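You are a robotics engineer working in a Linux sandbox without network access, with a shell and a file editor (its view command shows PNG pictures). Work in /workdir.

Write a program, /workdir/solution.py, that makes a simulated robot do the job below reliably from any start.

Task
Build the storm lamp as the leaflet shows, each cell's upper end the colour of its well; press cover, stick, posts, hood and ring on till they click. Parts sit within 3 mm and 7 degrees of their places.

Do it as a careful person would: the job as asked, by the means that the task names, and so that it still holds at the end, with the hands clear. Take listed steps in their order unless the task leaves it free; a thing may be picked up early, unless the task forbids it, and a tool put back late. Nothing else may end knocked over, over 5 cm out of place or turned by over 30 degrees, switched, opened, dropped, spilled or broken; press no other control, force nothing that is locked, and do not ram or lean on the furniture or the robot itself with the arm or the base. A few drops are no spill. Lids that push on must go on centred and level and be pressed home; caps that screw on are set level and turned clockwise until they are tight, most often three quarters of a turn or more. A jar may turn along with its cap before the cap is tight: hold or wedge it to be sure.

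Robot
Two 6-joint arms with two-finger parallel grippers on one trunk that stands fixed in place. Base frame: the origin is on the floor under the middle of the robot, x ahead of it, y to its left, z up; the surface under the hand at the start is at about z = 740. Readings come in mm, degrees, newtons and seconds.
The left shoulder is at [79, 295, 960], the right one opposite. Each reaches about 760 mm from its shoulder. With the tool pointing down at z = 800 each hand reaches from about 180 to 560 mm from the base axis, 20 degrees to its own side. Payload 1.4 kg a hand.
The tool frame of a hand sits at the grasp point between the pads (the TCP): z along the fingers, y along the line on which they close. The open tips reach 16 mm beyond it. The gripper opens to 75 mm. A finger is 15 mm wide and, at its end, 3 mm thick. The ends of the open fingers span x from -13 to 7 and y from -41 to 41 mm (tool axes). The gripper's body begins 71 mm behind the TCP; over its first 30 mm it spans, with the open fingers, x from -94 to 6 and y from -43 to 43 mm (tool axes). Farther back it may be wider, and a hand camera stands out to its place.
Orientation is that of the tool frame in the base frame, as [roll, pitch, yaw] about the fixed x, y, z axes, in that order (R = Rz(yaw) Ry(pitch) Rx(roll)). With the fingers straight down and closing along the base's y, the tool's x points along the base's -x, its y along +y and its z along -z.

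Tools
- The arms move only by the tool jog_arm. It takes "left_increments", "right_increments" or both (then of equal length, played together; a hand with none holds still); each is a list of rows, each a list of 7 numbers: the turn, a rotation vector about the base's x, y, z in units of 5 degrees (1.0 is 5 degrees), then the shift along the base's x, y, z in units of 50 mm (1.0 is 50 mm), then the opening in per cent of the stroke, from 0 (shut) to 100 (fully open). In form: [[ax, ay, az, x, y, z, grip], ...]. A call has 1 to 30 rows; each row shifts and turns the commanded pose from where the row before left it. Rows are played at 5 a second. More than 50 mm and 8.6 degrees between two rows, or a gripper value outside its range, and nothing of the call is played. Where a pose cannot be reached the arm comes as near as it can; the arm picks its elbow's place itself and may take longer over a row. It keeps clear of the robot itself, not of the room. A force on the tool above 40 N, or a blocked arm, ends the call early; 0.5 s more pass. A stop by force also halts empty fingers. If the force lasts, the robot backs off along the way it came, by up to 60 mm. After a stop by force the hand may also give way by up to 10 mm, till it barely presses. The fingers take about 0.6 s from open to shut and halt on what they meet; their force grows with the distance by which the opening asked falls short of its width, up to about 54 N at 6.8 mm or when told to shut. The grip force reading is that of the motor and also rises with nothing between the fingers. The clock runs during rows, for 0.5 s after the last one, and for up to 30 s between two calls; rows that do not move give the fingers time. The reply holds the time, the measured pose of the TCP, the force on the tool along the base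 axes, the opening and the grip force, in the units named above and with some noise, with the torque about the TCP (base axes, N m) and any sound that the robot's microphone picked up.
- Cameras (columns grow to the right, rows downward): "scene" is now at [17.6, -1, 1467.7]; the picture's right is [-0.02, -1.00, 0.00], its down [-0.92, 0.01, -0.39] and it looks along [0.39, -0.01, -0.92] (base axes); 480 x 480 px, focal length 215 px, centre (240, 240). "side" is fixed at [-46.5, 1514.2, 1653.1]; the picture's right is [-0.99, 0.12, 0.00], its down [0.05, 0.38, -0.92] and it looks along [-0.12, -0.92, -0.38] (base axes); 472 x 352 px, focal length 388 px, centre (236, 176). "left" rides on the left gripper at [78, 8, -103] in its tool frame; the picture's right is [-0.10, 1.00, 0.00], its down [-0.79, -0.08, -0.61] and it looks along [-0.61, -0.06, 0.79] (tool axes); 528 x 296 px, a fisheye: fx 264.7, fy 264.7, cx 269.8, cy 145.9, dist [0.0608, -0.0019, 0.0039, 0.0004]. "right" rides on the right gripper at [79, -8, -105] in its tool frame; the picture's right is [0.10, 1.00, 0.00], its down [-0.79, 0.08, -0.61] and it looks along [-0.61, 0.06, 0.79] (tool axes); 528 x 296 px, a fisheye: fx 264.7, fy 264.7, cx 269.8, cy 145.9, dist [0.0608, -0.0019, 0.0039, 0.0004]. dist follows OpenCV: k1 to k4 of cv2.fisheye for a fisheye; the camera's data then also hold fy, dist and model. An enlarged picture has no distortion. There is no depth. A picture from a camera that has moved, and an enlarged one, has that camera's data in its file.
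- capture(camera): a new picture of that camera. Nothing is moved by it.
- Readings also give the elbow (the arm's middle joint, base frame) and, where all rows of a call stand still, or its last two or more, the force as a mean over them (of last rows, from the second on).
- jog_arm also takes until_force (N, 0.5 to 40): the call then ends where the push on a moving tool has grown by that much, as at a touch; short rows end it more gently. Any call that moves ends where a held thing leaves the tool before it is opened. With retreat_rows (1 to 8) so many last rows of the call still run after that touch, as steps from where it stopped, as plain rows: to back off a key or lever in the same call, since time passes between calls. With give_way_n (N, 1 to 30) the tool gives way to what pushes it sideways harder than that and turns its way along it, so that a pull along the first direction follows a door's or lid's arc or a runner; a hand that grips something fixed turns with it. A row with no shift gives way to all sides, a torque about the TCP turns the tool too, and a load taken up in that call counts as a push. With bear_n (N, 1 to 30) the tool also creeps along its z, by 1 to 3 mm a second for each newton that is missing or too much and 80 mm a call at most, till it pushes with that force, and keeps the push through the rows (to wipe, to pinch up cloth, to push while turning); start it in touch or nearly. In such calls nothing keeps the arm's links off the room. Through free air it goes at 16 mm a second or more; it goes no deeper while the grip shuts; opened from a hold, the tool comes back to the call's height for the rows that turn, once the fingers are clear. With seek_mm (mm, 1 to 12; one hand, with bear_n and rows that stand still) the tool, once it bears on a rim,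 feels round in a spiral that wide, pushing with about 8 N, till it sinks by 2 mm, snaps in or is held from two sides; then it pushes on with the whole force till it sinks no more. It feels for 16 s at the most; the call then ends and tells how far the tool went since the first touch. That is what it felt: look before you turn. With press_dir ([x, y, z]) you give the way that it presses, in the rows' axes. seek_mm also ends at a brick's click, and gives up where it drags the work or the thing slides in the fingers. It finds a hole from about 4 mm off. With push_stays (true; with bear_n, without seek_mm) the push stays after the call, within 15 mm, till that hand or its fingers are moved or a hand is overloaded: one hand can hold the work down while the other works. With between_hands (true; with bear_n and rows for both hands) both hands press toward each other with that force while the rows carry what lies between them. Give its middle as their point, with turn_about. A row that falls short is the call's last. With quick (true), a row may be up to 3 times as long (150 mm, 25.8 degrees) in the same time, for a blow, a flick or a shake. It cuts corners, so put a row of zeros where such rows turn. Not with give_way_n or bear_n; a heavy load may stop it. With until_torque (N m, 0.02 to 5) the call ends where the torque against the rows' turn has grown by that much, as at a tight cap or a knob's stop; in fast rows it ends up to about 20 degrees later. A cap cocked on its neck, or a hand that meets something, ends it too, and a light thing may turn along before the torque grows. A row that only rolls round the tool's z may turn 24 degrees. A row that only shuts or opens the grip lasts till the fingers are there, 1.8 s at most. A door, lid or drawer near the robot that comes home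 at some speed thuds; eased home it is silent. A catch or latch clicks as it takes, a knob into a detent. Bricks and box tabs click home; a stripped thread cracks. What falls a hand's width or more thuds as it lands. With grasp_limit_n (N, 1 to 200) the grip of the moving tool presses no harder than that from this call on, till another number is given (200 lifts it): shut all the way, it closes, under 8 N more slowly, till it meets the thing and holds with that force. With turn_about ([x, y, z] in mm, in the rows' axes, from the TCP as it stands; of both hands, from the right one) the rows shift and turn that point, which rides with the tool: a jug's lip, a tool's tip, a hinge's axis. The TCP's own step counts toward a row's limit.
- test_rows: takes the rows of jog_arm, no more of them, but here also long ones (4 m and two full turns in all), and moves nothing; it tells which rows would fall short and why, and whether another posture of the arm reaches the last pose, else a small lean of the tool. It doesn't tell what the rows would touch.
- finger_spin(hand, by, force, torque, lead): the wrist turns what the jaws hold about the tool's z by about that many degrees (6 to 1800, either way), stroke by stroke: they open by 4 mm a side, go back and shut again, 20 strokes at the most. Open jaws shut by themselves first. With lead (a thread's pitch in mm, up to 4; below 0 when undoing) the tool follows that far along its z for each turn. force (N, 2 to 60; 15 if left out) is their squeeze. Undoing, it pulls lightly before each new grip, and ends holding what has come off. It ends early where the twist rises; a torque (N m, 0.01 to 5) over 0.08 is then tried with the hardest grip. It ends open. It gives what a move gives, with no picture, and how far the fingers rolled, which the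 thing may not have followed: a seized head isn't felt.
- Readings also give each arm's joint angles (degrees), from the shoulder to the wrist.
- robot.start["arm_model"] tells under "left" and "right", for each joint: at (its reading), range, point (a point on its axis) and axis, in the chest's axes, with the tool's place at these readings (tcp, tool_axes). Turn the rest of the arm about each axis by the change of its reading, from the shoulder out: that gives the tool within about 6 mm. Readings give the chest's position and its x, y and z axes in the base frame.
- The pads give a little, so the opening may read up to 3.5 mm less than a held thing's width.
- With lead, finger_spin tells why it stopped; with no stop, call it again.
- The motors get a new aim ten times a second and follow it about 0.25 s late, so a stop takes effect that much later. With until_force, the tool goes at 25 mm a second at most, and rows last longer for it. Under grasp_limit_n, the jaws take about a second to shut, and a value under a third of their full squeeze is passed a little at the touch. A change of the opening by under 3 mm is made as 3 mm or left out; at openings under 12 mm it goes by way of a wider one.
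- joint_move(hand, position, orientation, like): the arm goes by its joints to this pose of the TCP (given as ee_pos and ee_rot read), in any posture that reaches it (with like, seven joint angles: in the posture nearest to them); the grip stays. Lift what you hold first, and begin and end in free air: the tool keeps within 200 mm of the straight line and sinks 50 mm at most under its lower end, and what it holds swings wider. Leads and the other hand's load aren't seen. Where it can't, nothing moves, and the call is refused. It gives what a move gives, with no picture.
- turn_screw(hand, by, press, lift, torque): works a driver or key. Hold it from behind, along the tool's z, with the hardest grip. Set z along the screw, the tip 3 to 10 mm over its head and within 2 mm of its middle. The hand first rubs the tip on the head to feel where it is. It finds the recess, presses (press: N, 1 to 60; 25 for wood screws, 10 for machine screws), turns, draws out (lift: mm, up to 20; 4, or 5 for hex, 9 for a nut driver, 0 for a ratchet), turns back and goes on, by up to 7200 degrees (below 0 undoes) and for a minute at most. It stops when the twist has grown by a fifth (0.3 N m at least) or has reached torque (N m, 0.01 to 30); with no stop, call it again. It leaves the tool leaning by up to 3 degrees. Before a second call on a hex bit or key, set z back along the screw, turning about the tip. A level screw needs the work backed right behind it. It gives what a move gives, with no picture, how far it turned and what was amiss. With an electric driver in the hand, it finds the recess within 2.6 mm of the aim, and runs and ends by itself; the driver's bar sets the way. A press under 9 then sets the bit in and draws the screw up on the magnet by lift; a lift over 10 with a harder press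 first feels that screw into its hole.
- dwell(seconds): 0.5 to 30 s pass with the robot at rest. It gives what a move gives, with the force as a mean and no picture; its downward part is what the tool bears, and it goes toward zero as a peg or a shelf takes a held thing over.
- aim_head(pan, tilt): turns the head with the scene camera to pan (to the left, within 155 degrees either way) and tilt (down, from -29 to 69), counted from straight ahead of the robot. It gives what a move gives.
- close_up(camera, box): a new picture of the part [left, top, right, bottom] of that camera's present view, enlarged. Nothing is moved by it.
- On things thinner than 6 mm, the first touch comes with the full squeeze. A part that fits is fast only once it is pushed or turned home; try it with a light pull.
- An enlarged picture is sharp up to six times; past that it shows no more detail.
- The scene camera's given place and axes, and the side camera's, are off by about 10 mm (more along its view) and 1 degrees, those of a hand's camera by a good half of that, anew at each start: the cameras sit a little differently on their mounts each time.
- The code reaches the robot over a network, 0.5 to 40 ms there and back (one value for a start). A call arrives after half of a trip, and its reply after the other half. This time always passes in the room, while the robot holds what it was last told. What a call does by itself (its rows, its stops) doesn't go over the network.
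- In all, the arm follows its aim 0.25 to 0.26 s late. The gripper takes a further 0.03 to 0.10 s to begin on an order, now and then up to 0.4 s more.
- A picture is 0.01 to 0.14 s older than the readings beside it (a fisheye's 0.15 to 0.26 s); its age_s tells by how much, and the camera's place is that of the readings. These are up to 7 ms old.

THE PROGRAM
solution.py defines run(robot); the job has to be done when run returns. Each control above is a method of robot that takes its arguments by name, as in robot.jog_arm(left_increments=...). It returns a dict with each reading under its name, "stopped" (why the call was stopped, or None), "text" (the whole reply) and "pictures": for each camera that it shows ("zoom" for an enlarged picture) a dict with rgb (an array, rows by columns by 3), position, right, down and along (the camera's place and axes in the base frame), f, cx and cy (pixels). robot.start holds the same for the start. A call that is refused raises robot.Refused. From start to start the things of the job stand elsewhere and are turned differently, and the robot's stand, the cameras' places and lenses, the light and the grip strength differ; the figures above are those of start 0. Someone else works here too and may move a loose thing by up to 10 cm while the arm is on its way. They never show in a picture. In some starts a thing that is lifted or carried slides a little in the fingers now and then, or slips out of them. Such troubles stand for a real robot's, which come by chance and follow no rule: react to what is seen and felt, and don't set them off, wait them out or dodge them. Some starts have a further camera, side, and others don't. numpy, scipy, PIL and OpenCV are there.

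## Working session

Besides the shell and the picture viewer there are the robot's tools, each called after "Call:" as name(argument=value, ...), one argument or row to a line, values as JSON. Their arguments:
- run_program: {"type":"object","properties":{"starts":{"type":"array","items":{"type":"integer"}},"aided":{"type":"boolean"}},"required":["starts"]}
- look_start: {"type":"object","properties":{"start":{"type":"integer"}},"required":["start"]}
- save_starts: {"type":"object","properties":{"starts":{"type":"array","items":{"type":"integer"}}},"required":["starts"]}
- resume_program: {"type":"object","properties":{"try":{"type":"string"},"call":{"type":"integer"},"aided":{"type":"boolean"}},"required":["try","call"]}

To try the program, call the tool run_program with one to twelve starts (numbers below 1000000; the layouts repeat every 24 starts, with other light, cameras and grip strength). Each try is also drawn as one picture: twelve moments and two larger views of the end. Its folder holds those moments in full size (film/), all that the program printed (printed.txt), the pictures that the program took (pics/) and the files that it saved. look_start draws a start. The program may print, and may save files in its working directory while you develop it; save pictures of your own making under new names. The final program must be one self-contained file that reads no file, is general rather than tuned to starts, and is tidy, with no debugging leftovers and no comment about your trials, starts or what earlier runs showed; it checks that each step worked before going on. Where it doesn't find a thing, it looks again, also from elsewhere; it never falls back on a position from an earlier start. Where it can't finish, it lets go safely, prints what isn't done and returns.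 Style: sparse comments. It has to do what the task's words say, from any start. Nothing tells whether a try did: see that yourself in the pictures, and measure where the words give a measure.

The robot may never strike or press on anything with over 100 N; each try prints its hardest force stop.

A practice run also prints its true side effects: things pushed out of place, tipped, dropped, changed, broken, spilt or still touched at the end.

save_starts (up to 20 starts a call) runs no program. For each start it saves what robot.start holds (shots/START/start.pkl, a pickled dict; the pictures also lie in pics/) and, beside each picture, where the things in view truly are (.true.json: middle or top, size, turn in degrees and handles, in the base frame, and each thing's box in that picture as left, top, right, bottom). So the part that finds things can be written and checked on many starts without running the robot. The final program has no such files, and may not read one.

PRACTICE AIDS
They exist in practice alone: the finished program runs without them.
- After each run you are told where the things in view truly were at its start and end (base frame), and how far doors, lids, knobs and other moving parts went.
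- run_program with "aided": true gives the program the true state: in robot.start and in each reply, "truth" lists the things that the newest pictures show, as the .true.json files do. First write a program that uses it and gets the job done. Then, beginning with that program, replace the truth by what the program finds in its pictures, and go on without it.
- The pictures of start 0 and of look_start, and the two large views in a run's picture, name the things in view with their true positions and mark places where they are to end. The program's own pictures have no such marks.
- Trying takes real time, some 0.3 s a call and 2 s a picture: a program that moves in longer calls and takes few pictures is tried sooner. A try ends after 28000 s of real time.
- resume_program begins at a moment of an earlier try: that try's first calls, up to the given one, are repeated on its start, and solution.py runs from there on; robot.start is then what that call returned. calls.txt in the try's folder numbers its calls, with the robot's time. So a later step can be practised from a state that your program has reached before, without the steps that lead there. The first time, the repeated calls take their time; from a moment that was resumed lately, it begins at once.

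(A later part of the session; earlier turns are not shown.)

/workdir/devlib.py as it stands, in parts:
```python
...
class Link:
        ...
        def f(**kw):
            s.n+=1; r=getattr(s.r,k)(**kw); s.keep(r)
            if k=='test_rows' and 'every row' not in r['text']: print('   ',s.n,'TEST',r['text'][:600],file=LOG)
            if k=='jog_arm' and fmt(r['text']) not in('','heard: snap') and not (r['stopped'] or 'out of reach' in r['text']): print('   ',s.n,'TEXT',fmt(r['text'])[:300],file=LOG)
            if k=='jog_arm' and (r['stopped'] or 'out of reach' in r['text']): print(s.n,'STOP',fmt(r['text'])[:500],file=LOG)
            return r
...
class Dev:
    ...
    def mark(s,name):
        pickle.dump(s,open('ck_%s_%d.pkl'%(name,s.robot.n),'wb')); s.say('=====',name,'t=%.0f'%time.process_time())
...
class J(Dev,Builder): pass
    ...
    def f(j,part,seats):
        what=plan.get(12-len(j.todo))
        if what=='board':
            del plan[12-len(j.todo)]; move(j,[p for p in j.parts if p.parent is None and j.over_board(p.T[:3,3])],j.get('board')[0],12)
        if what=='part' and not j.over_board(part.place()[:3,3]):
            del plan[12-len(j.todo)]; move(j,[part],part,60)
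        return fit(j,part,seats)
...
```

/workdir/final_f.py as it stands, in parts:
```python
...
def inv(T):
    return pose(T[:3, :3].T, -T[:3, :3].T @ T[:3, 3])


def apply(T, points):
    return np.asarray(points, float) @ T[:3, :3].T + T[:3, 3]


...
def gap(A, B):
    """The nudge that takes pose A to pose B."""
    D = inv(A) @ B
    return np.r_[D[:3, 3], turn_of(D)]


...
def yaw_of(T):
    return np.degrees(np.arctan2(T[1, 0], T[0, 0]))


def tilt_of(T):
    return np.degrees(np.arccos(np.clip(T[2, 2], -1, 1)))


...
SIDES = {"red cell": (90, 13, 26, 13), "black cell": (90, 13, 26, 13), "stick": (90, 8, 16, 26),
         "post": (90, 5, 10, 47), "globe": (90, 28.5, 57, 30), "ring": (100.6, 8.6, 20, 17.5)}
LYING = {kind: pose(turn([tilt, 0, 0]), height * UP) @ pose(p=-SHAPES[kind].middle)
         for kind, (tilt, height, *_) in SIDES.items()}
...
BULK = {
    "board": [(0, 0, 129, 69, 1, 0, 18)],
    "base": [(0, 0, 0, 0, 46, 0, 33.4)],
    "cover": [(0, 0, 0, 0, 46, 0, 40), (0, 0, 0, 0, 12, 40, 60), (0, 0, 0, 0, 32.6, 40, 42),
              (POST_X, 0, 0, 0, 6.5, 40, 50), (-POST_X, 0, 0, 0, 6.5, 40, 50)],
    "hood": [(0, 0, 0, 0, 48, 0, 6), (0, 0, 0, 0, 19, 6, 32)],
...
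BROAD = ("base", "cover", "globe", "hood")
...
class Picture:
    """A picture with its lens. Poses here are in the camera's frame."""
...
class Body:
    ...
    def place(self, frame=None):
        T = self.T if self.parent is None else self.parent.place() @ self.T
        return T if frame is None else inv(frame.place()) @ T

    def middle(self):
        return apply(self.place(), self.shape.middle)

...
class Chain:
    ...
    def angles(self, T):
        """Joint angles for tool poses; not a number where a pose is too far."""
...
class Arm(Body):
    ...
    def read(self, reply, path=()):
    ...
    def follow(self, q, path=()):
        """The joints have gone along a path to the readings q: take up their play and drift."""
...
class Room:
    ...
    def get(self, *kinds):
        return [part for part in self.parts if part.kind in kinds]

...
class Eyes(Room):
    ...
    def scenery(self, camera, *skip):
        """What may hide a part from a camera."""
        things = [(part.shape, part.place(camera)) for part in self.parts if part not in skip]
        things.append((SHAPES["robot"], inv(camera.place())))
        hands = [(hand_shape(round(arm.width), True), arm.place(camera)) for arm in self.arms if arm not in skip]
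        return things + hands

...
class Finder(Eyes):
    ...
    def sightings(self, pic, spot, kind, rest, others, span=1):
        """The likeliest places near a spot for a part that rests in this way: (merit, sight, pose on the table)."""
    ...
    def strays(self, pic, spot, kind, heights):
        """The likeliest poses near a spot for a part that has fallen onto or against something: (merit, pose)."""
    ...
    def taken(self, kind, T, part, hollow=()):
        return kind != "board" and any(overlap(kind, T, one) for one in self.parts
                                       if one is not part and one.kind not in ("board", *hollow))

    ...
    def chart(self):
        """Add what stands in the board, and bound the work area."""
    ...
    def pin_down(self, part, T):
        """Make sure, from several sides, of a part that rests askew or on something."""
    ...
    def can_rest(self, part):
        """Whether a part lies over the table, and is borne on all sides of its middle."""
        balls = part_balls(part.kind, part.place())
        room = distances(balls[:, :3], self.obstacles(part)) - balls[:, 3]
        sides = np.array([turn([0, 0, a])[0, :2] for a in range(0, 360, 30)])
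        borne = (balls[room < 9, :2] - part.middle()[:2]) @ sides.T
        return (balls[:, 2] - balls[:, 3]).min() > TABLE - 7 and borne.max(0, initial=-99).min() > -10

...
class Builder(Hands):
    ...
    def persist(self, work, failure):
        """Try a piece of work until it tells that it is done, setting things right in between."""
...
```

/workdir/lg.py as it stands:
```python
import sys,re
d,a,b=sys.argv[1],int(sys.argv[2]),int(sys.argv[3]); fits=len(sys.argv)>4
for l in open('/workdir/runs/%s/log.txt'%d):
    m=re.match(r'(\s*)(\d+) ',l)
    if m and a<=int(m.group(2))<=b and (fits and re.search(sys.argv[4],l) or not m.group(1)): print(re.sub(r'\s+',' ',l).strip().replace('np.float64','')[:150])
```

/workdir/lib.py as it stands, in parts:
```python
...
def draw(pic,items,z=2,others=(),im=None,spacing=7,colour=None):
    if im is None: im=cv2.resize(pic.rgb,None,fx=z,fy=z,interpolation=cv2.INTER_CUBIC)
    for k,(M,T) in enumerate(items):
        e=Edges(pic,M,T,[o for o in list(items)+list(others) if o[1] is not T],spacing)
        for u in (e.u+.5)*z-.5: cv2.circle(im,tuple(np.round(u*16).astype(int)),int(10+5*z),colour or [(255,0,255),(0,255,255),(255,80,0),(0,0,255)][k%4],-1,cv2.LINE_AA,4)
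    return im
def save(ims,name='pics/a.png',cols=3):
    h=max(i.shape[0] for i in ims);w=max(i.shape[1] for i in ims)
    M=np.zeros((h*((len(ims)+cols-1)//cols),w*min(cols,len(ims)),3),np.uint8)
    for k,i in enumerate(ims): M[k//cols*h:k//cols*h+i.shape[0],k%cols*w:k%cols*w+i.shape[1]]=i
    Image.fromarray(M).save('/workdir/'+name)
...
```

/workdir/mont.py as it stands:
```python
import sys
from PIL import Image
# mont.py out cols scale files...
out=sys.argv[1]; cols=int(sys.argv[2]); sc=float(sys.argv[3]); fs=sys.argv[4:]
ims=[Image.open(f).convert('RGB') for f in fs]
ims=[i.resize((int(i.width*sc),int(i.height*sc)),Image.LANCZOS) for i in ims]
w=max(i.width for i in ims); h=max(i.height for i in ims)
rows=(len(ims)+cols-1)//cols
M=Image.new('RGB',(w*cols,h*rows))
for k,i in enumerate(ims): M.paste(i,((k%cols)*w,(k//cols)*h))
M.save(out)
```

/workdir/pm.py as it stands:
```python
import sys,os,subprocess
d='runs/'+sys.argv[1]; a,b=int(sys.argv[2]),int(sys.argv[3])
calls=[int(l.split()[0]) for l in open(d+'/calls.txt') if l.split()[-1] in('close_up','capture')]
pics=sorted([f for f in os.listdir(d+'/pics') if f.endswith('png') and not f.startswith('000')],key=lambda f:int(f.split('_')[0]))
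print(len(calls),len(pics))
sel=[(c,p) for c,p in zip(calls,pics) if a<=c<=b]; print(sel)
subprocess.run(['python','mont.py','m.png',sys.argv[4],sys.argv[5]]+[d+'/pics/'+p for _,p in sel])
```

Call:
resume_program(
  try="062_start110",
  call=1,
  aided=true,
)

```text
start 110: the program crashed; ended at 3 s after 0 calls; force stops 0; side effects: none; picture: runs/064_start110/film.png
truly, at the start (base frame, mm): lamp base middle [489.0, -60.0, 757.0], turned -90.0 degrees; lamp cell middle [327.0, -82.0, 765.0], turned -88.0 degrees; lamp cell middle [407.0, -18.0, 765.0], turned -154.0 degrees; lamp cell middle [343.0, 76.0, 770.0], turned 97.0 degrees; lamp cell middle [407.0, 84.0, 770.0], turned 97.0 degrees; reflector middle [451.0, -371.0, 753.0], turned -169.0 degrees; clear globe middle [575.0, -335.0, 784.0], turned -87.0 degrees; cell cover middle [386.0, -227.0, 770.0], turned -123.0 degrees; light stick middle [531.0, 181.0, 781.0], turned -83.0 degrees; guard post middle [466.0, 173.0, 798.0], turned -83.0 degrees; guard post middle [477.0, 93.0, 798.0], turned -83.0 degrees; lamp hood middle [540.0, -195.0, 756.0], turned -40.0 degrees; carrying ring middle [582.0, -48.0, 748.0], turned 88.0 degrees; cross divider middle [360.0, 435.0, 782.0], turned -90.0 degrees; cross divider middle [412.0, 435.0, 782.0], turned -90.0 degrees; cross divider middle [464.0, 435.0, 782.0], turned -90.0 degrees
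truly, at the end (base frame, mm): lamp base middle [489.0, -60.0, 757.0], turned -90.0 degrees; lamp cell middle [327.0, -82.0, 765.0], turned -88.0 degrees; lamp cell middle [407.0, -18.0, 765.0], turned -154.0 degrees; lamp cell middle [343.0, 76.0, 770.0], turned 97.0 degrees; lamp cell middle [407.0, 84.0, 770.0], turned 97.0 degrees; reflector middle [451.0, -371.0, 753.0], turned -169.0 degrees; clear globe middle [575.0, -335.0, 784.0], turned -87.0 degrees; cell cover middle [386.0, -227.0, 770.0], turned -123.0 degrees; light stick middle [531.0, 181.0, 781.0], turned -83.0 degrees; guard post middle [466.0, 173.0, 798.0], turned -83.0 degrees; guard post middle [477.0, 93.0, 798.0], turned -83.0 degrees; lamp hood middle [540.0, -195.0, 756.0], turned -40.0 degrees; carrying ring middle [582.0, -48.0, 748.0], turned 88.0 degrees; cross divider middle [360.0, 435.0, 782.0], turned -90.0 degrees; cross divider middle [412.0, 435.0, 782.0], turned -90.0 degrees; cross divider middle [464.0, 435.0, 782.0], turned -90.0 degrees
Traceback (most recent call last):
  File "solution.py", line 4, in run
    j=J(Link(robot)); j.persist(j.survey,'survey'); j.chart(); j.mark('chart')
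  File "/tmp/_lamp_1000.py", line 2048, in __init__
    super().__init__(robot)
    ~~~~~~~~~~~~~~~~^^^^^^^
  File "/tmp/_lamp_1000.py", line 1197, in __init__
    super().__init__(robot)
    ~~~~~~~~~~~~~~~~^^^^^^^
  File "/tmp/_lamp_1000.py", line 1043, in __init__
    self.arms = [Arm(self.world, robot, side) for side in ("left", "right")]
                 ~~~^^^^^^^^^^^^^^^^^^^^^^^^^
  File "/tmp/_lamp_1000.py", line 775, in __init__
    self.mount = inv(self.read_pose) @ Picture(robot.start["pictures"][side]).read
                                               ~~~~~~~~~~~~~~~~~~~~~~~^^^^^^
KeyError: 'left'
```

```bash
cd /workdir && cp final_f.py solution.py; d=$(ls runs | tail -1); ls runs/$d; python lg.py $d 55 140 .
```

```text
calls.txt
film
film.png
log.txt
printed.txt
solution.py
```

```bash
cd /workdir && cat > solution.py <<'E'
import sys; sys.path.insert(0,'/workdir')
from devlib import *
def run(robot):
    j=J(Link(robot)); j.persist(j.survey,'survey'); j.chart(); j.mark('chart')
E
```

```text
(no output)
```

Call:
run_program(
  starts=[110],
  aided=true,
)

```text
start 110: the program ran to its end; ended at 161 s after 70 calls; force stops 0; side effects: none; picture: runs/065_start110/film.png
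truly, at the start (base frame, mm): lamp base middle [489.0, -60.0, 757.0], turned -90.0 degrees; lamp cell middle [327.0, -82.0, 765.0], turned -88.0 degrees; lamp cell middle [407.0, -18.0, 765.0], turned -154.0 degrees; lamp cell middle [343.0, 76.0, 770.0], turned 97.0 degrees; lamp cell middle [407.0, 84.0, 770.0], turned 97.0 degrees; reflector middle [451.0, -371.0, 753.0], turned -169.0 degrees; clear globe middle [575.0, -335.0, 784.0], turned -87.0 degrees; cell cover middle [386.0, -227.0, 770.0], turned -123.0 degrees; light stick middle [531.0, 181.0, 781.0], turned -83.0 degrees; guard post middle [466.0, 173.0, 798.0], turned -83.0 degrees; guard post middle [477.0, 93.0, 798.0], turned -83.0 degrees; lamp hood middle [540.0, -195.0, 756.0], turned -40.0 degrees; carrying ring middle [582.0, -48.0, 748.0], turned 88.0 degrees; cross divider middle [360.0, 435.0, 782.0], turned -90.0 degrees; cross divider middle [412.0, 435.0, 782.0], turned -90.0 degrees; cross divider middle [464.0, 435.0, 782.0], turned -90.0 degrees
truly, at the end (base frame, mm): lamp base middle [489.0, -60.0, 757.0], turned -90.0 degrees; lamp cell middle [327.0, -82.0, 765.0], turned -88.0 degrees; lamp cell middle [407.0, -18.0, 765.0], turned -154.0 degrees; lamp cell middle [343.0, 76.0, 770.0], turned 97.0 degrees; lamp cell middle [407.0, 84.0, 770.0], turned 97.0 degrees; reflector middle [451.0, -371.0, 753.0], turned -169.0 degrees; clear globe middle [575.0, -335.0, 784.0], turned -87.0 degrees; cell cover middle [386.0, -227.0, 770.0], turned -123.0 degrees; light stick middle [531.0, 181.0, 781.0], turned -83.0 degrees; guard post middle [466.0, 173.0, 798.0], turned -83.0 degrees; guard post middle [477.0, 93.0, 798.0], turned -83.0 degrees; lamp hood middle [540.0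, -195.0, 756.0], turned -40.0 degrees; carrying ring middle [582.0, -48.0, 748.0], turned 88.0 degrees; lamp parts board middle [437.0, 129.0, 749.0], turned -83.0 degrees; cross divider middle [360.0, 435.0, 782.0], turned -90.0 degrees; cross divider middle [412.0, 435.0, 782.0], turned -90.0 degrees
```

```bash
cd /workdir && cp final_f.py solution.py; d=$(ls runs | tail -1); ls runs/$d; python lg.py $d 50 140 .; python - <<'E'
import os
d='runs/062_start110'
for l in open(d+'/calls.txt').readlines()[50:130]: print(l.strip(),end=' | ')
E
```

```text
calls.txt
ck_chart_70.pkl
film
film.png
fits
log.txt
ov
pics
printed.txt
solution.py
52 inspect base [(0.53)] base
52 marks base {0: (0.27), 90: (0.05), 180: (0.02), 270: (0.01)}
52 wells [9.3 2.3 9.1 2.5]
52 view 56 1.66
55 inspect cover [(0.45)] cover
55 marks cover {0: (0.82), 180: (0.01)}
55 view 36 1.46
58 inspect reflector [(0.45)] reflector
58 view 41 1.84
61 inspect ring [(0.44), (0.08)] ring
64 view 35 1.65
67 inspect black cell [(0.21), (0.39)] black cell
67 view 37 1.55
70 inspect black cell [(0.24), (0.36)] black cell
70 ===== chart t=84
51 142.3 s jog_arm | 52 142.3 s close_up | 53 143.3 s test_rows | 54 145.8 s jog_arm | 55 145.9 s close_up | 56 146.9 s test_rows | 57 149.6 s jog_arm | 58 149.7 s close_up | 59 150.0 s test_rows | 60 153.3 s jog_arm | 61 153.4 s close_up | 62 153.7 s test_rows | 63 160.3 s jog_arm | 64 161.0 s jog_arm | 65 161.2 s test_rows | 66 164.8 s jog_arm | 67 164.8 s close_up | 68 165.3 s test_rows | 69 168.4 s jog_arm | 70 168.4 s close_up | 71 174.0 s test_rows | 72 179.7 s jog_arm | 73 179.8 s test_rows | 74 185.1 s jog_arm | 75 185.2 s capture | 76 185.4 s close_up | 77 187.4 s jog_arm | 78 189.1 s jog_arm | 79 190.9 s jog_arm | 80 193.2 s jog_arm | 81 193.3 s close_up | 82 195.8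 s jog_arm | 83 195.9 s close_up | 84 198.2 s jog_arm | 85 199.8 s jog_arm | 86 203.7 s jog_arm | 87 203.9 s test_rows | 88 207.6 s jog_arm | 89 207.7 s close_up | 90 211.2 s test_rows | 91 214.1 s jog_arm | 92 214.2 s close_up | 93 214.6 s test_rows | 94 219.3 s jog_arm | 95 219.4 s test_rows | 96 225.5 s jog_arm | 97 225.5 s close_up | 98 225.9 s test_rows | 99 231.8 s jog_arm | 100 232.0 s test_rows | 101 237.5 s jog_arm | 102 237.6 s close_up | 103 237.9 s test_rows | 104 243.4 s jog_arm | 105 243.6 s test_rows | 106 248.9 s jog_arm | 107 249.0 s close_up | 108 249.4 s test_rows | 109 254.8 s jog_arm | 110 254.9 s test_rows | 111 261.1 s jog_arm | 112 261.1 s close_up | 113 261.5 s test_rows | 114 267.7 s jog_arm | 115 267.8 s test_rows | 116 273.2 s jog_arm | 117 273.2 s close_up | 118 273.6 s test_rows | 119 279.0 s jog_arm | 120 279.2 s test_rows | 121 283.1 s jog_arm | 122 283.1 s close_up | 123 286.7 s test_rows | 124 289.5 s jog_arm | 125 289.5 s close_up | 126 289.8 s test_rows | 127 294.3 s jog_arm | 128 294.4 s test_rows | 129 300.0 s jog_arm | 130 300.1 s close_up | 
```

```bash
cd /workdir && cat > w1.py <<'E'
from devlib import *
import json
d='runs/062_start110'
calls=[int(l.split()[0]) for l in open(d+'/calls.txt') if l.split()[-1] in('close_up','capture')]
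pics=dict(zip(calls,sorted([f for f in os.listdir(d+'/pics') if f.endswith('png') and not f.startswith('000')],key=lambda f:int(f.split('_')[0]))))
def load(j,c,side):
    data=json.load(open(d+'/pics/'+pics[c][:-3]+'json')); data['rgb']=np.array(Image.open(d+'/pics/'+pics[c]).convert('RGB'))
    pic=Picture(data); arm=j.arms[side]; arm.width=4
    arm.follow(arm.chain.angles(inv(arm.chain.shoulder)@pic.read@inv(arm.mount))); pic.arm=arm
    return pic
if __name__=='__main__':
    j=pickle.load(open('runs/065_start110/ck_chart_70.pkl','rb'))
    ring,=j.get('ring'); j.parts.remove(ring); print(ring.middle(),j.area.max(0)); ims=[]
    for c,side in ((89,1),(92,1),(97,0),(102,1),(107,0),(112,1),(117,0),(122,1),(125,1),(130,0),(135,1),(140,0),(542,1),(547,0)):
        j.arms[1-side].follow(np.array([(-10 if side else 10)*-1,0,-8,-20,0,0.]))
        pic=load(j,c,side); others=j.scenery(pic.arm.camera)
        finds=j.sightings(pic,ring.middle()[:2],'ring',LYING['ring'],others,0)
        print(c,[(round(m,2),round(s.score,2),apply(T,ring.shape.middle).round(),round(yaw_of(T@inv(LYING['ring']))),j.taken('ring',T,ring)) for m,s,T in finds])
        ims.append(draw(pic,[(ring.shape,finds[0][1].T)] if finds else [],1,others))
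    save([cv2.resize(i,(316,316)) for i in ims],'m.png',4)
E
python w1.py
```

```text
[582.86 -50.19 748.51] [613.82 206.95]
89 [(np.float64(0.29), np.float64(0.29), array([619., -35., 749.]), -12, False), (np.float64(0.14), np.float64(0.14), array([609., -45., 749.]), 168, False)]
92 [(np.float64(0.26), np.float64(0.26), array([621., -35., 749.]), -12, False), (np.float64(0.11), np.float64(0.11), array([625., -35., 749.]), 171, False)]
97 [(np.float64(0.17), np.float64(0.17), array([608., -50., 749.]), 66, False), (np.float64(0.13), np.float64(0.13), array([616., -50., 749.]), -105, False)]
102 [(np.float64(0.03), np.float64(0.05), array([545., -53., 749.]), 0, True), (np.float64(0.03), np.float64(0.05), array([545., -53., 749.]), 0, True)]
107 [(np.float64(0.15), np.float64(0.15), array([611., -53., 749.]), 81, False), (np.float64(0.11), np.float64(0.11), array([623., -50., 749.]), -99, False)]
112 [(np.float64(0.29), np.float64(0.29), array([616., -34., 749.]), -9, False), (np.float64(0.09), np.float64(0.09), array([609., -44., 749.]), 168, False)]
117 [(np.float64(0.17), np.float64(0.17), array([609., -56., 749.]), 60, False), (np.float64(0.14), np.float64(0.14), array([615., -59., 749.]), -144, False)]
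122 [(np.float64(0.32), np.float64(0.32), array([616., -38., 749.]), -6, False), (np.float64(0.12), np.float64(0.12), array([620., -39., 749.]), 177, False)]
125 [(np.float64(0.27), np.float64(0.27), array([619., -38., 749.]), -15, False), (np.float64(0.1), np.float64(0.1), array([616., -44., 749.]), 162, False)]
130 [(np.float64(0.15), np.float64(0.15), array([610., -54., 749.]), 75, False), (np.float64(0.1), np.float64(0.1), array([605., -47., 749.]), -96, False)]
135 [(np.float64(0.25), np.float64(0.25), array([626., -42., 749.]), -36, False), (np.float64(0.09), np.float64(0.09), array([620., -48., 749.]), 147, False)]
140 [(np.float64(0.2), np.float64(0.27), array([612., -61., 749.]), 129, False), (np.float64(0.18), np.float64(0.18), array([610., -50., 749.]), -51, False)]
542 [(np.float64(0.28), np.float64(0.28), array([615., -35., 749.]), -9, False), (np.float64(0.19), np.float64(0.19), array([619., -46., 749.]), -177, False)]
547 [(np.float64(0.21), np.float64(0.21), array([621., -46., 749.]), -15, False), (np.float64(0.15), np.float64(0.15), array([617., -57., 749.]), 168, False)]
```

View /workdir/m.png

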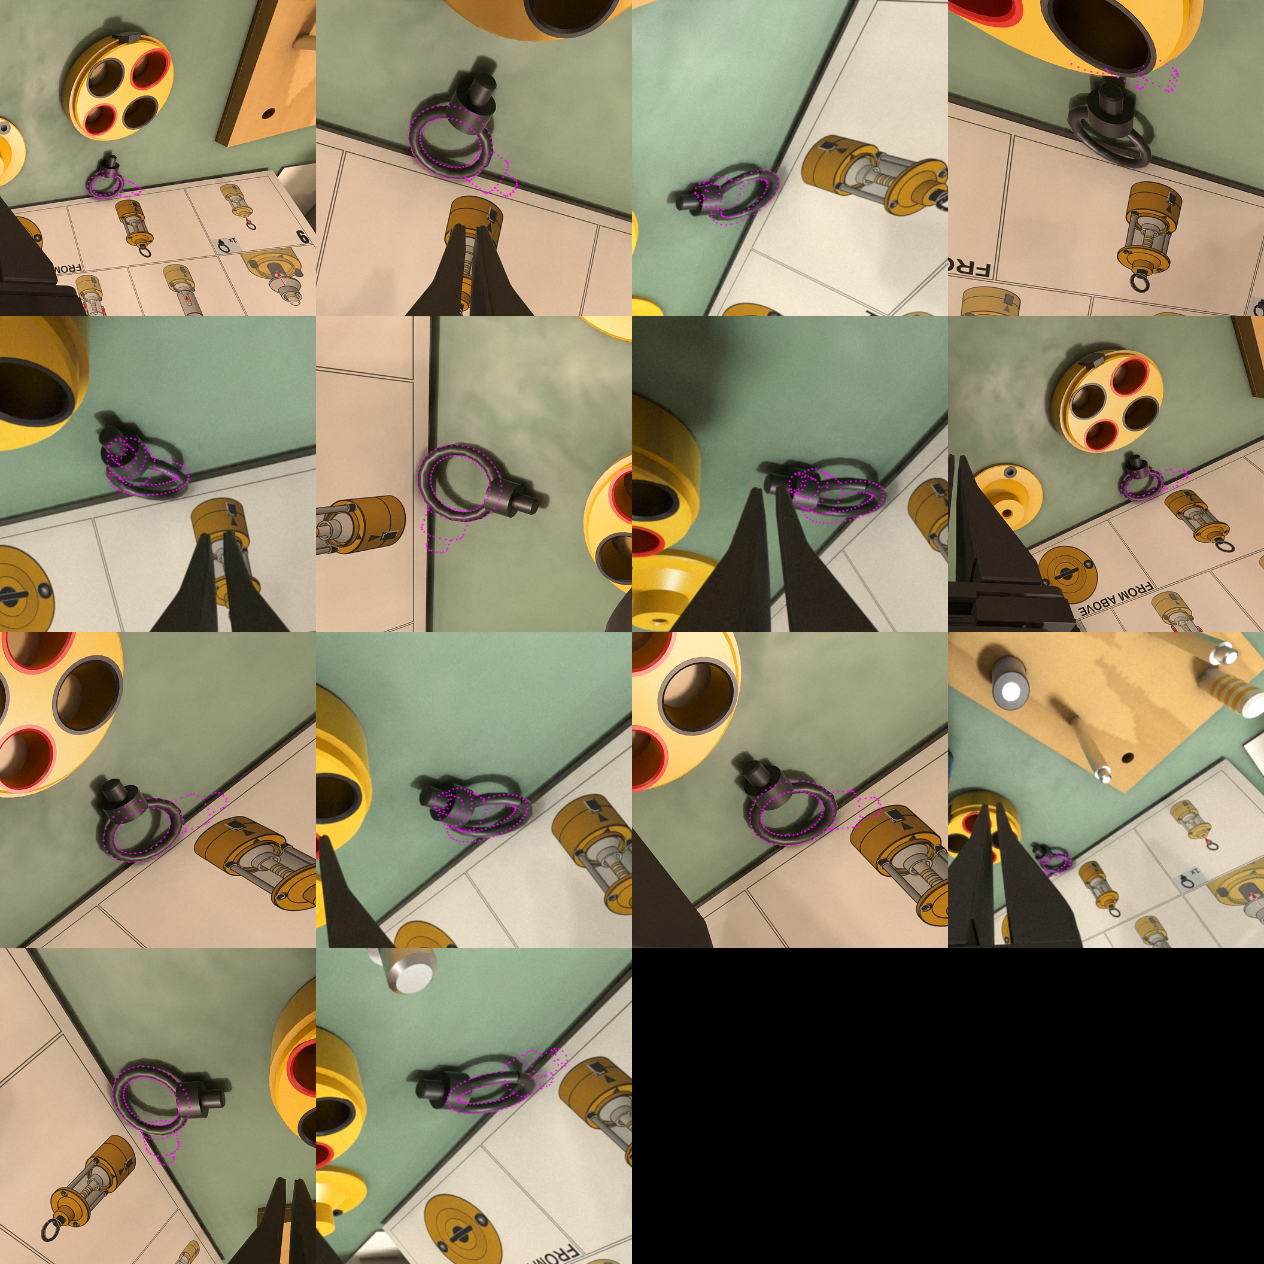

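```bash
cd /workdir && cat > w2.py <<'E'
from w1 import *
j=pickle.load(open('runs/065_start110/ck_chart_70.pkl','rb'))
ring,=j.get('ring'); j.parts.remove(ring); print(ring.middle(),j.area.max(0),BULK['ring'],SIDES['ring'],ring.shape.size,ring.shape.middle); ims=[]; last=ring.middle()[:2]
import time
for c,side in ((89,1),(92,1),(97,0),(102,1),(107,0),(112,1),(117,0),(122,1),(125,1),(130,0),(135,1),(140,0),(542,1),(547,0)):
    j.arms[1-side].follow(np.array([(-10 if side else 10)*-1,0,-8,-20,0,0.]))
    pic=load(j,c,side); others=j.scenery(pic.arm.camera); t=time.time()
    finds=j.strays(pic,last,'ring',np.arange(745,800,40))
    print(c,'%.1f s'%(time.time()-t),[('%.2f'%m,apply(T,ring.shape.middle).round(),round(tilt_of(T)),np.round(T[2,:2],2)) for m,T in finds[:3]])
    ims.append(draw(pic,[(ring.shape,inv(pic.arm.camera.place())@finds[0][1])] if finds else [],1,others))
save([cv2.resize(i,(316,316)) for i in ims],'m.png',4)
E
python w2.py
```

```text
[582.86 -50.19 748.51] [613.82 206.95] [(0, 0, 0, 0, 10, 0, 24), (0, 0, 19, 0, 3, 24, 64.5)] (100.6, 8.6, 20, 17.5) 37.36680512165845 [ 0.    0.   30.68]
89 2.2 s [('0.41', array([601., -47., 748.]), 90, array([0.19, 0.98])), ('0.38', array([593., -54., 759.]), 88, array([0.12, 0.99])), ('0.36', array([591., -50., 744.]), 51, array([-0.13,  0.76]))]
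92 3.6 s [('0.42', array([600., -48., 752.]), 91, array([0.21, 0.98])), ('0.33', array([615., -60., 748.]), 78, array([-0.06,  0.98])), ('0.31', array([614., -37., 754.]), 102, array([-0.04,  0.98]))]
97 2.5 s [('0.28', array([627., -47., 744.]), 97, array([-0.11,  0.99])), ('0.26', array([598., -54., 735.]), 43, array([-0.15,  0.67])), ('0.21', array([639.,  -1., 814.]), 37, array([0.13, 0.59]))]
102 3.1 s [('0.36', array([553., -17., 793.]), 59, array([-0.06,  0.86])), ('0.33', array([576., -62., 779.]), 60, array([0.1 , 0.86])), ('0.31', array([556., -18., 793.]), 62, array([-0.09,  0.88]))]
107 3.9 s [('0.29', array([594., -38., 769.]), 59, array([-0.14,  0.85])), ('0.28', array([641., -58., 740.]), 59, array([-0.09,  0.85])), ('0.27', array([553.,   3., 798.]), 60, array([0.18, 0.84]))]
112 2.8 s [('0.42', array([599., -49., 752.]), 90, array([0.2 , 0.98])), ('0.32', array([619., -57., 752.]), 84, array([-0.15,  0.98])), ('0.30', array([614., -38., 754.]), 102, array([-0.06,  0.98]))]
117 3.6 s [('0.26', array([ 621., -104.,  726.]), 60, array([-0.14,  0.85])), ('0.22', array([626., -54., 745.]), 102, array([-0.11,  0.97])), ('0.20', array([588., -37., 755.]), 64, array([0.07, 0.9 ]))]
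122 2.3 s [('0.44', array([601., -50., 748.]), 90, array([0.19, 0.98])), ('0.32', array([622., -56., 746.]), 83, array([-0.17,  0.98])), ('0.28', array([572., -63., 779.]), 88, array([-0.03,  1.  ]))]
125 2.8 s [('0.33', array([624., -47., 749.]), 93, array([-0.19,  0.98])), ('0.30', array([619., -41., 751.]), 99, array([-0.11,  0.98])), ('0.29', array([586., -44., 797.]), 44, array([-0.17,  0.67]))]
130 3.8 s [('0.38', array([602., -51., 750.]), 90, array([0.2 , 0.98])), ('0.26', array([594.,  -9., 787.]), 58, array([-0.05,  0.84])), ('0.26', array([ 650., -100.,  729.]), 52, array([-0.19,  0.77]))]
135 3.3 s [('0.32', array([613., -39., 753.]), 101, array([0.04, 0.98])), ('0.30', array([581., -37., 802.]), 46, array([0.17, 0.7 ])), ('0.29', array([622., -41., 752.]), 99, array([-0.1 ,  0.98]))]
140 1.6 s [('0.34', array([531.,  39., 845.]), 50, array([0.22, 0.73])), ('0.32', array([586., -43., 767.]), 93, array([0.15, 0.99])), ('0.31', array([595., -50., 757.]), 83, array([0.19, 0.97]))]
542 3.4 s [('0.42', array([599., -49., 750.]), 91, array([0.21, 0.98])), ('0.32', array([618., -58., 747.]), 81, array([-0.13,  0.98])), ('0.31', array([618., -59., 749.]), 81, array([-0.13,  0.98]))]
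547 4.1 s [('0.28', array([539.,  39., 829.]), 57, array([0.38, 0.75])), ('0.28', array([587., -10., 782.]), 64, array([0.48, 0.76])), ('0.26', array([601., -46., 747.]), 56, array([-0.15,  0.81]))]
```

View /workdir/m.png

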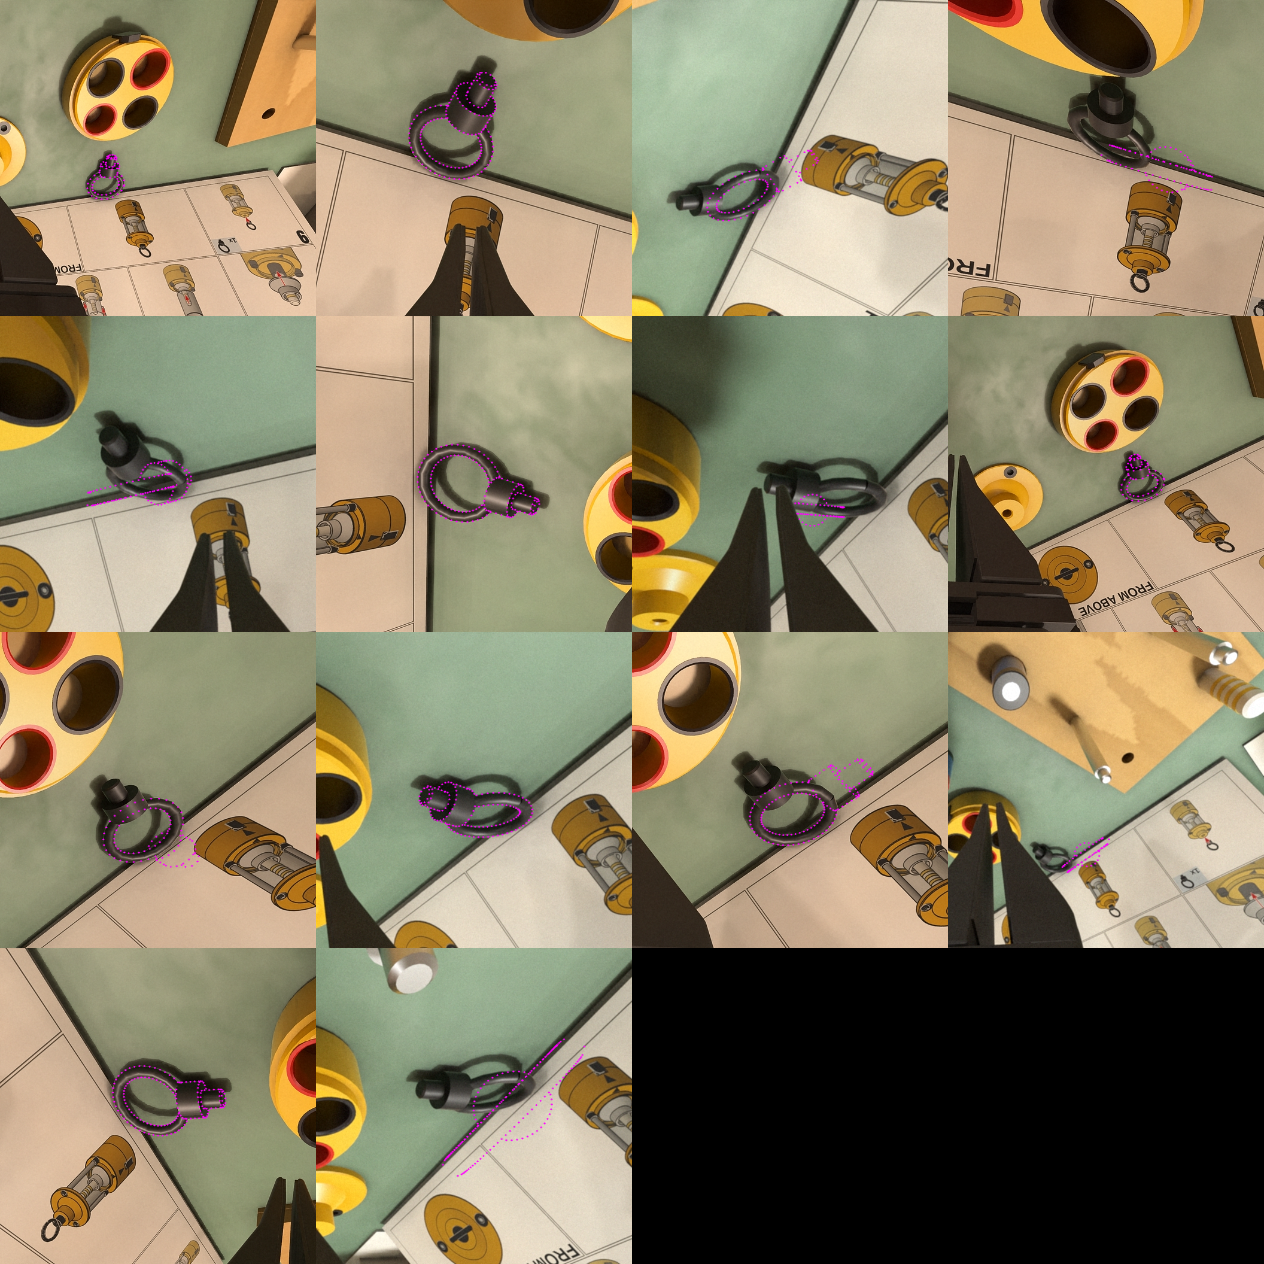

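```bash
cd /workdir && cat > w3.py <<'E'
from w1 import *
import devlib,copy
devlib.KEEP=False
def trial(first,looks):
    j=pickle.load(open('runs/065_start110/ck_chart_70.pkl','rb'))
    ring,=j.get('ring'); j.parts.remove(ring); last=ring.middle()[:2]
    J.say=lambda s,*w:print('   ',*map(fmt,w)); J.note=lambda s,pic,body,shape,T,sight:print('      fit %.2f'%sight.score,gap(T,sight.T).round(1))
    def get(c,side):
        j.arms[1-side].follow(np.array([(-10 if side else 10)*-1,0,-8,-20,0,0.])); return load(j,c,side)
    pic=get(*first)
    m,S=j.strays(pic,last,'ring',np.arange(745,800,40))[0]
    print(first,m,apply(S,ring.shape.middle),tilt_of(S))
    j.close_looks=lambda *a:(get(*l) for l in looks)
    print('  ->',j.pin_down(ring,S),'rest',j.can_rest(ring),'taken',j.taken('ring',ring.place(),ring,BROAD),ring.middle())
trial((89,1),[(112,1),(117,0),(102,1),(107,0)])
trial((122,1),[(125,1),(130,0),(135,1),(140,0)])
trial((122,1),[(92,1),(97,0),(102,1),(107,0)])
trial((122,1),[(542,1),(547,0)])
E
python w3.py; python pm.py 062_start110 140 540 10 0.25 | tail -1 | cut -c1-10
```

```text
(89, 1) 0.408345498592475 [600.83 -47.47 748.24] 89.80459608029845
      fit 0.42 [-0.5  4.5 -2.1  0.6  0.   0.5]
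    pin ring 1 [568.3 -47.  752. ] 90.42
      fit 0.40 [-3.8 -1.5  3.5 -0.6  0.2 -0.5]
    pin ring 2 [569.5 -48.  751.1] 90.18
  -> True rest True taken False [600.17 -49.51 751.01]
(122, 1) 0.4385733619447923 [599.57 -50.13 748.89] 90.25715564965184
      fit 0.42 [ 0.2  0.4  0.4  0.4 -0.2  0.8]
    pin ring 1 [569.3 -48.6 749.5] 90.72
      fit 0.39 [-0.8  0.7  2.5 -0.8  0.1 -0.1]
    pin ring 2 [570.  -48.8 749.6] 90.34
  -> True rest True taken False [600.64 -50.36 749.42]
(122, 1) 0.4385733619447923 [599.57 -50.13 748.89] 90.25715564965184
      fit 0.42 [ 2.7  2.4  0.1  0.3 -0.4  1.7]
    pin ring 1 [569.2 -47.  751.6] 90.64
      fit 0.39 [-2.  -2.4  2.5 -0.7  0.3 -1. ]
    pin ring 2 [569.5 -47.  750.7] 90.48
  -> True rest True taken False [600.11 -48.66 750.45]
(122, 1) 0.4385733619447923 [599.57 -50.13 748.89] 90.25715564965184
      fit 0.42 [ 1.6  1.  -1.   0.4 -0.2  1.4]
    pin ring 1 [568.2 -47.6 750.3] 90.69
      fit 0.34 [-1.5  0.3  4.  -0.7  0.2 -0.7]
    pin ring 2 [569.2 -48.2 750.3] 90.43
  -> True rest True taken False [599.82 -49.69 750.06]
[(140, '17
```

View /workdir/m.png

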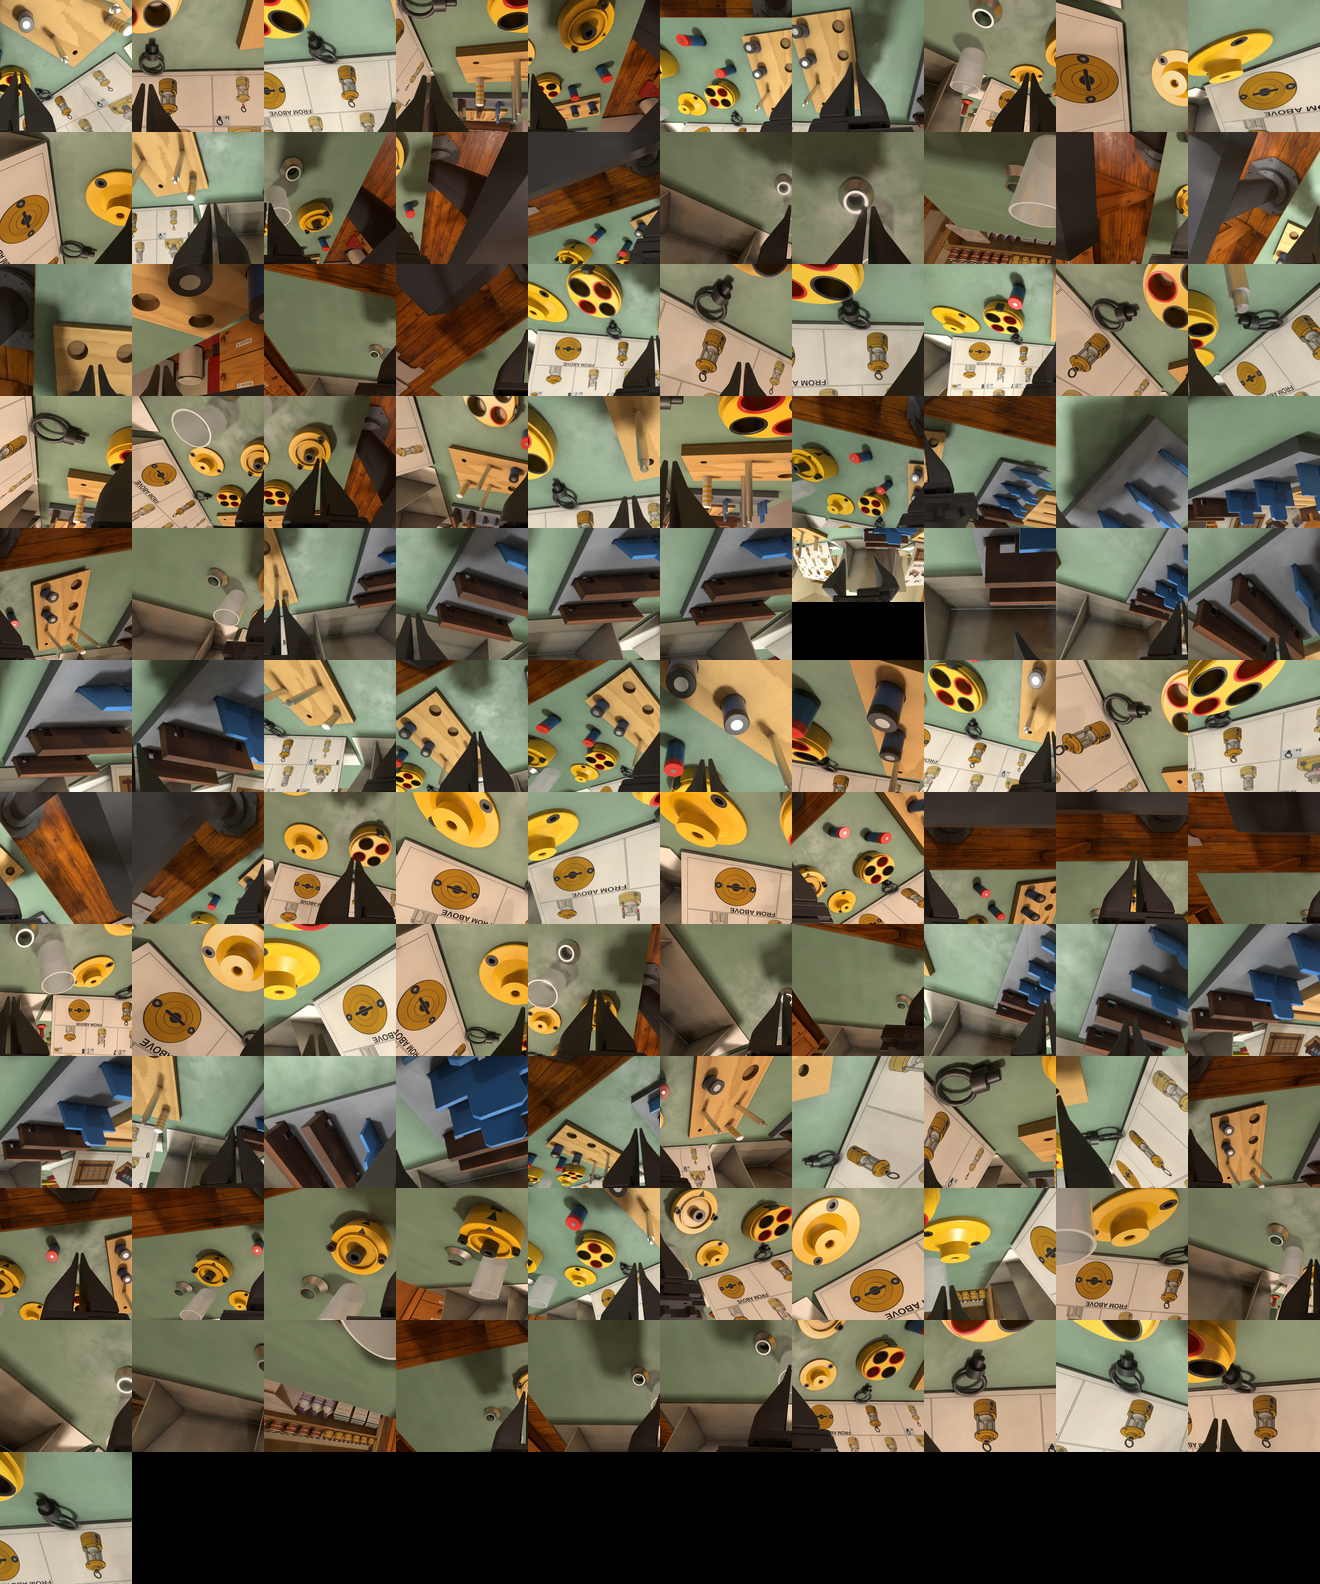

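```bash
cd /workdir && grep -n "def search" -A32 src/d_vision.py; python - <<'E'
from w1 import *
print([(c,json.load(open(d+'/pics/'+pics[c][:-3]+'json'))['age_s']) for c in (89,92,97,102,107,112,117,122,125,130,135,140,542,547)])
E
nproc
```

```text
195:def search(pic, shape, guesses, reach, others=(), keep=1):
196-    """Slide each guessed pose over the picture by up to reach mm; the best few (score, pose)."""
197-    found = []
198-    for T in guesses:
199-        edges = Edges(pic, shape, T, others, 8)
200-        scores = edges.slide(reach / edges.mm)
201-        n, middle = len(scores) // 2, apply(T, shape.middle)
202-        for _ in range(keep):
203-            y, x = np.unravel_index(scores.argmax(), scores.shape)
204-            ray = pic.ray(pic.pixel(middle) + 2 * np.array([x - n, y - n]))
205-            found.append((float(scores[y, x]), pose(T[:3, :3], T[:3, 3] + ray * norm(middle) - middle)))
206-            cv2.circle(scores, (int(x), int(y)), 4, -1, -1)
207-    return sorted(found, key=lambda f: -f[0])[:keep]
[(89, 0.228), (92, 0.231), (97, 0.153), (102, 0.219), (107, 0.158), (112, 0.238), (117, 0.171), (122, 0.23), (125, 0.225), (130, 0.173), (135, 0.227), (140, 0.164), (542, 0.25), (547, 0.172)]
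2
```

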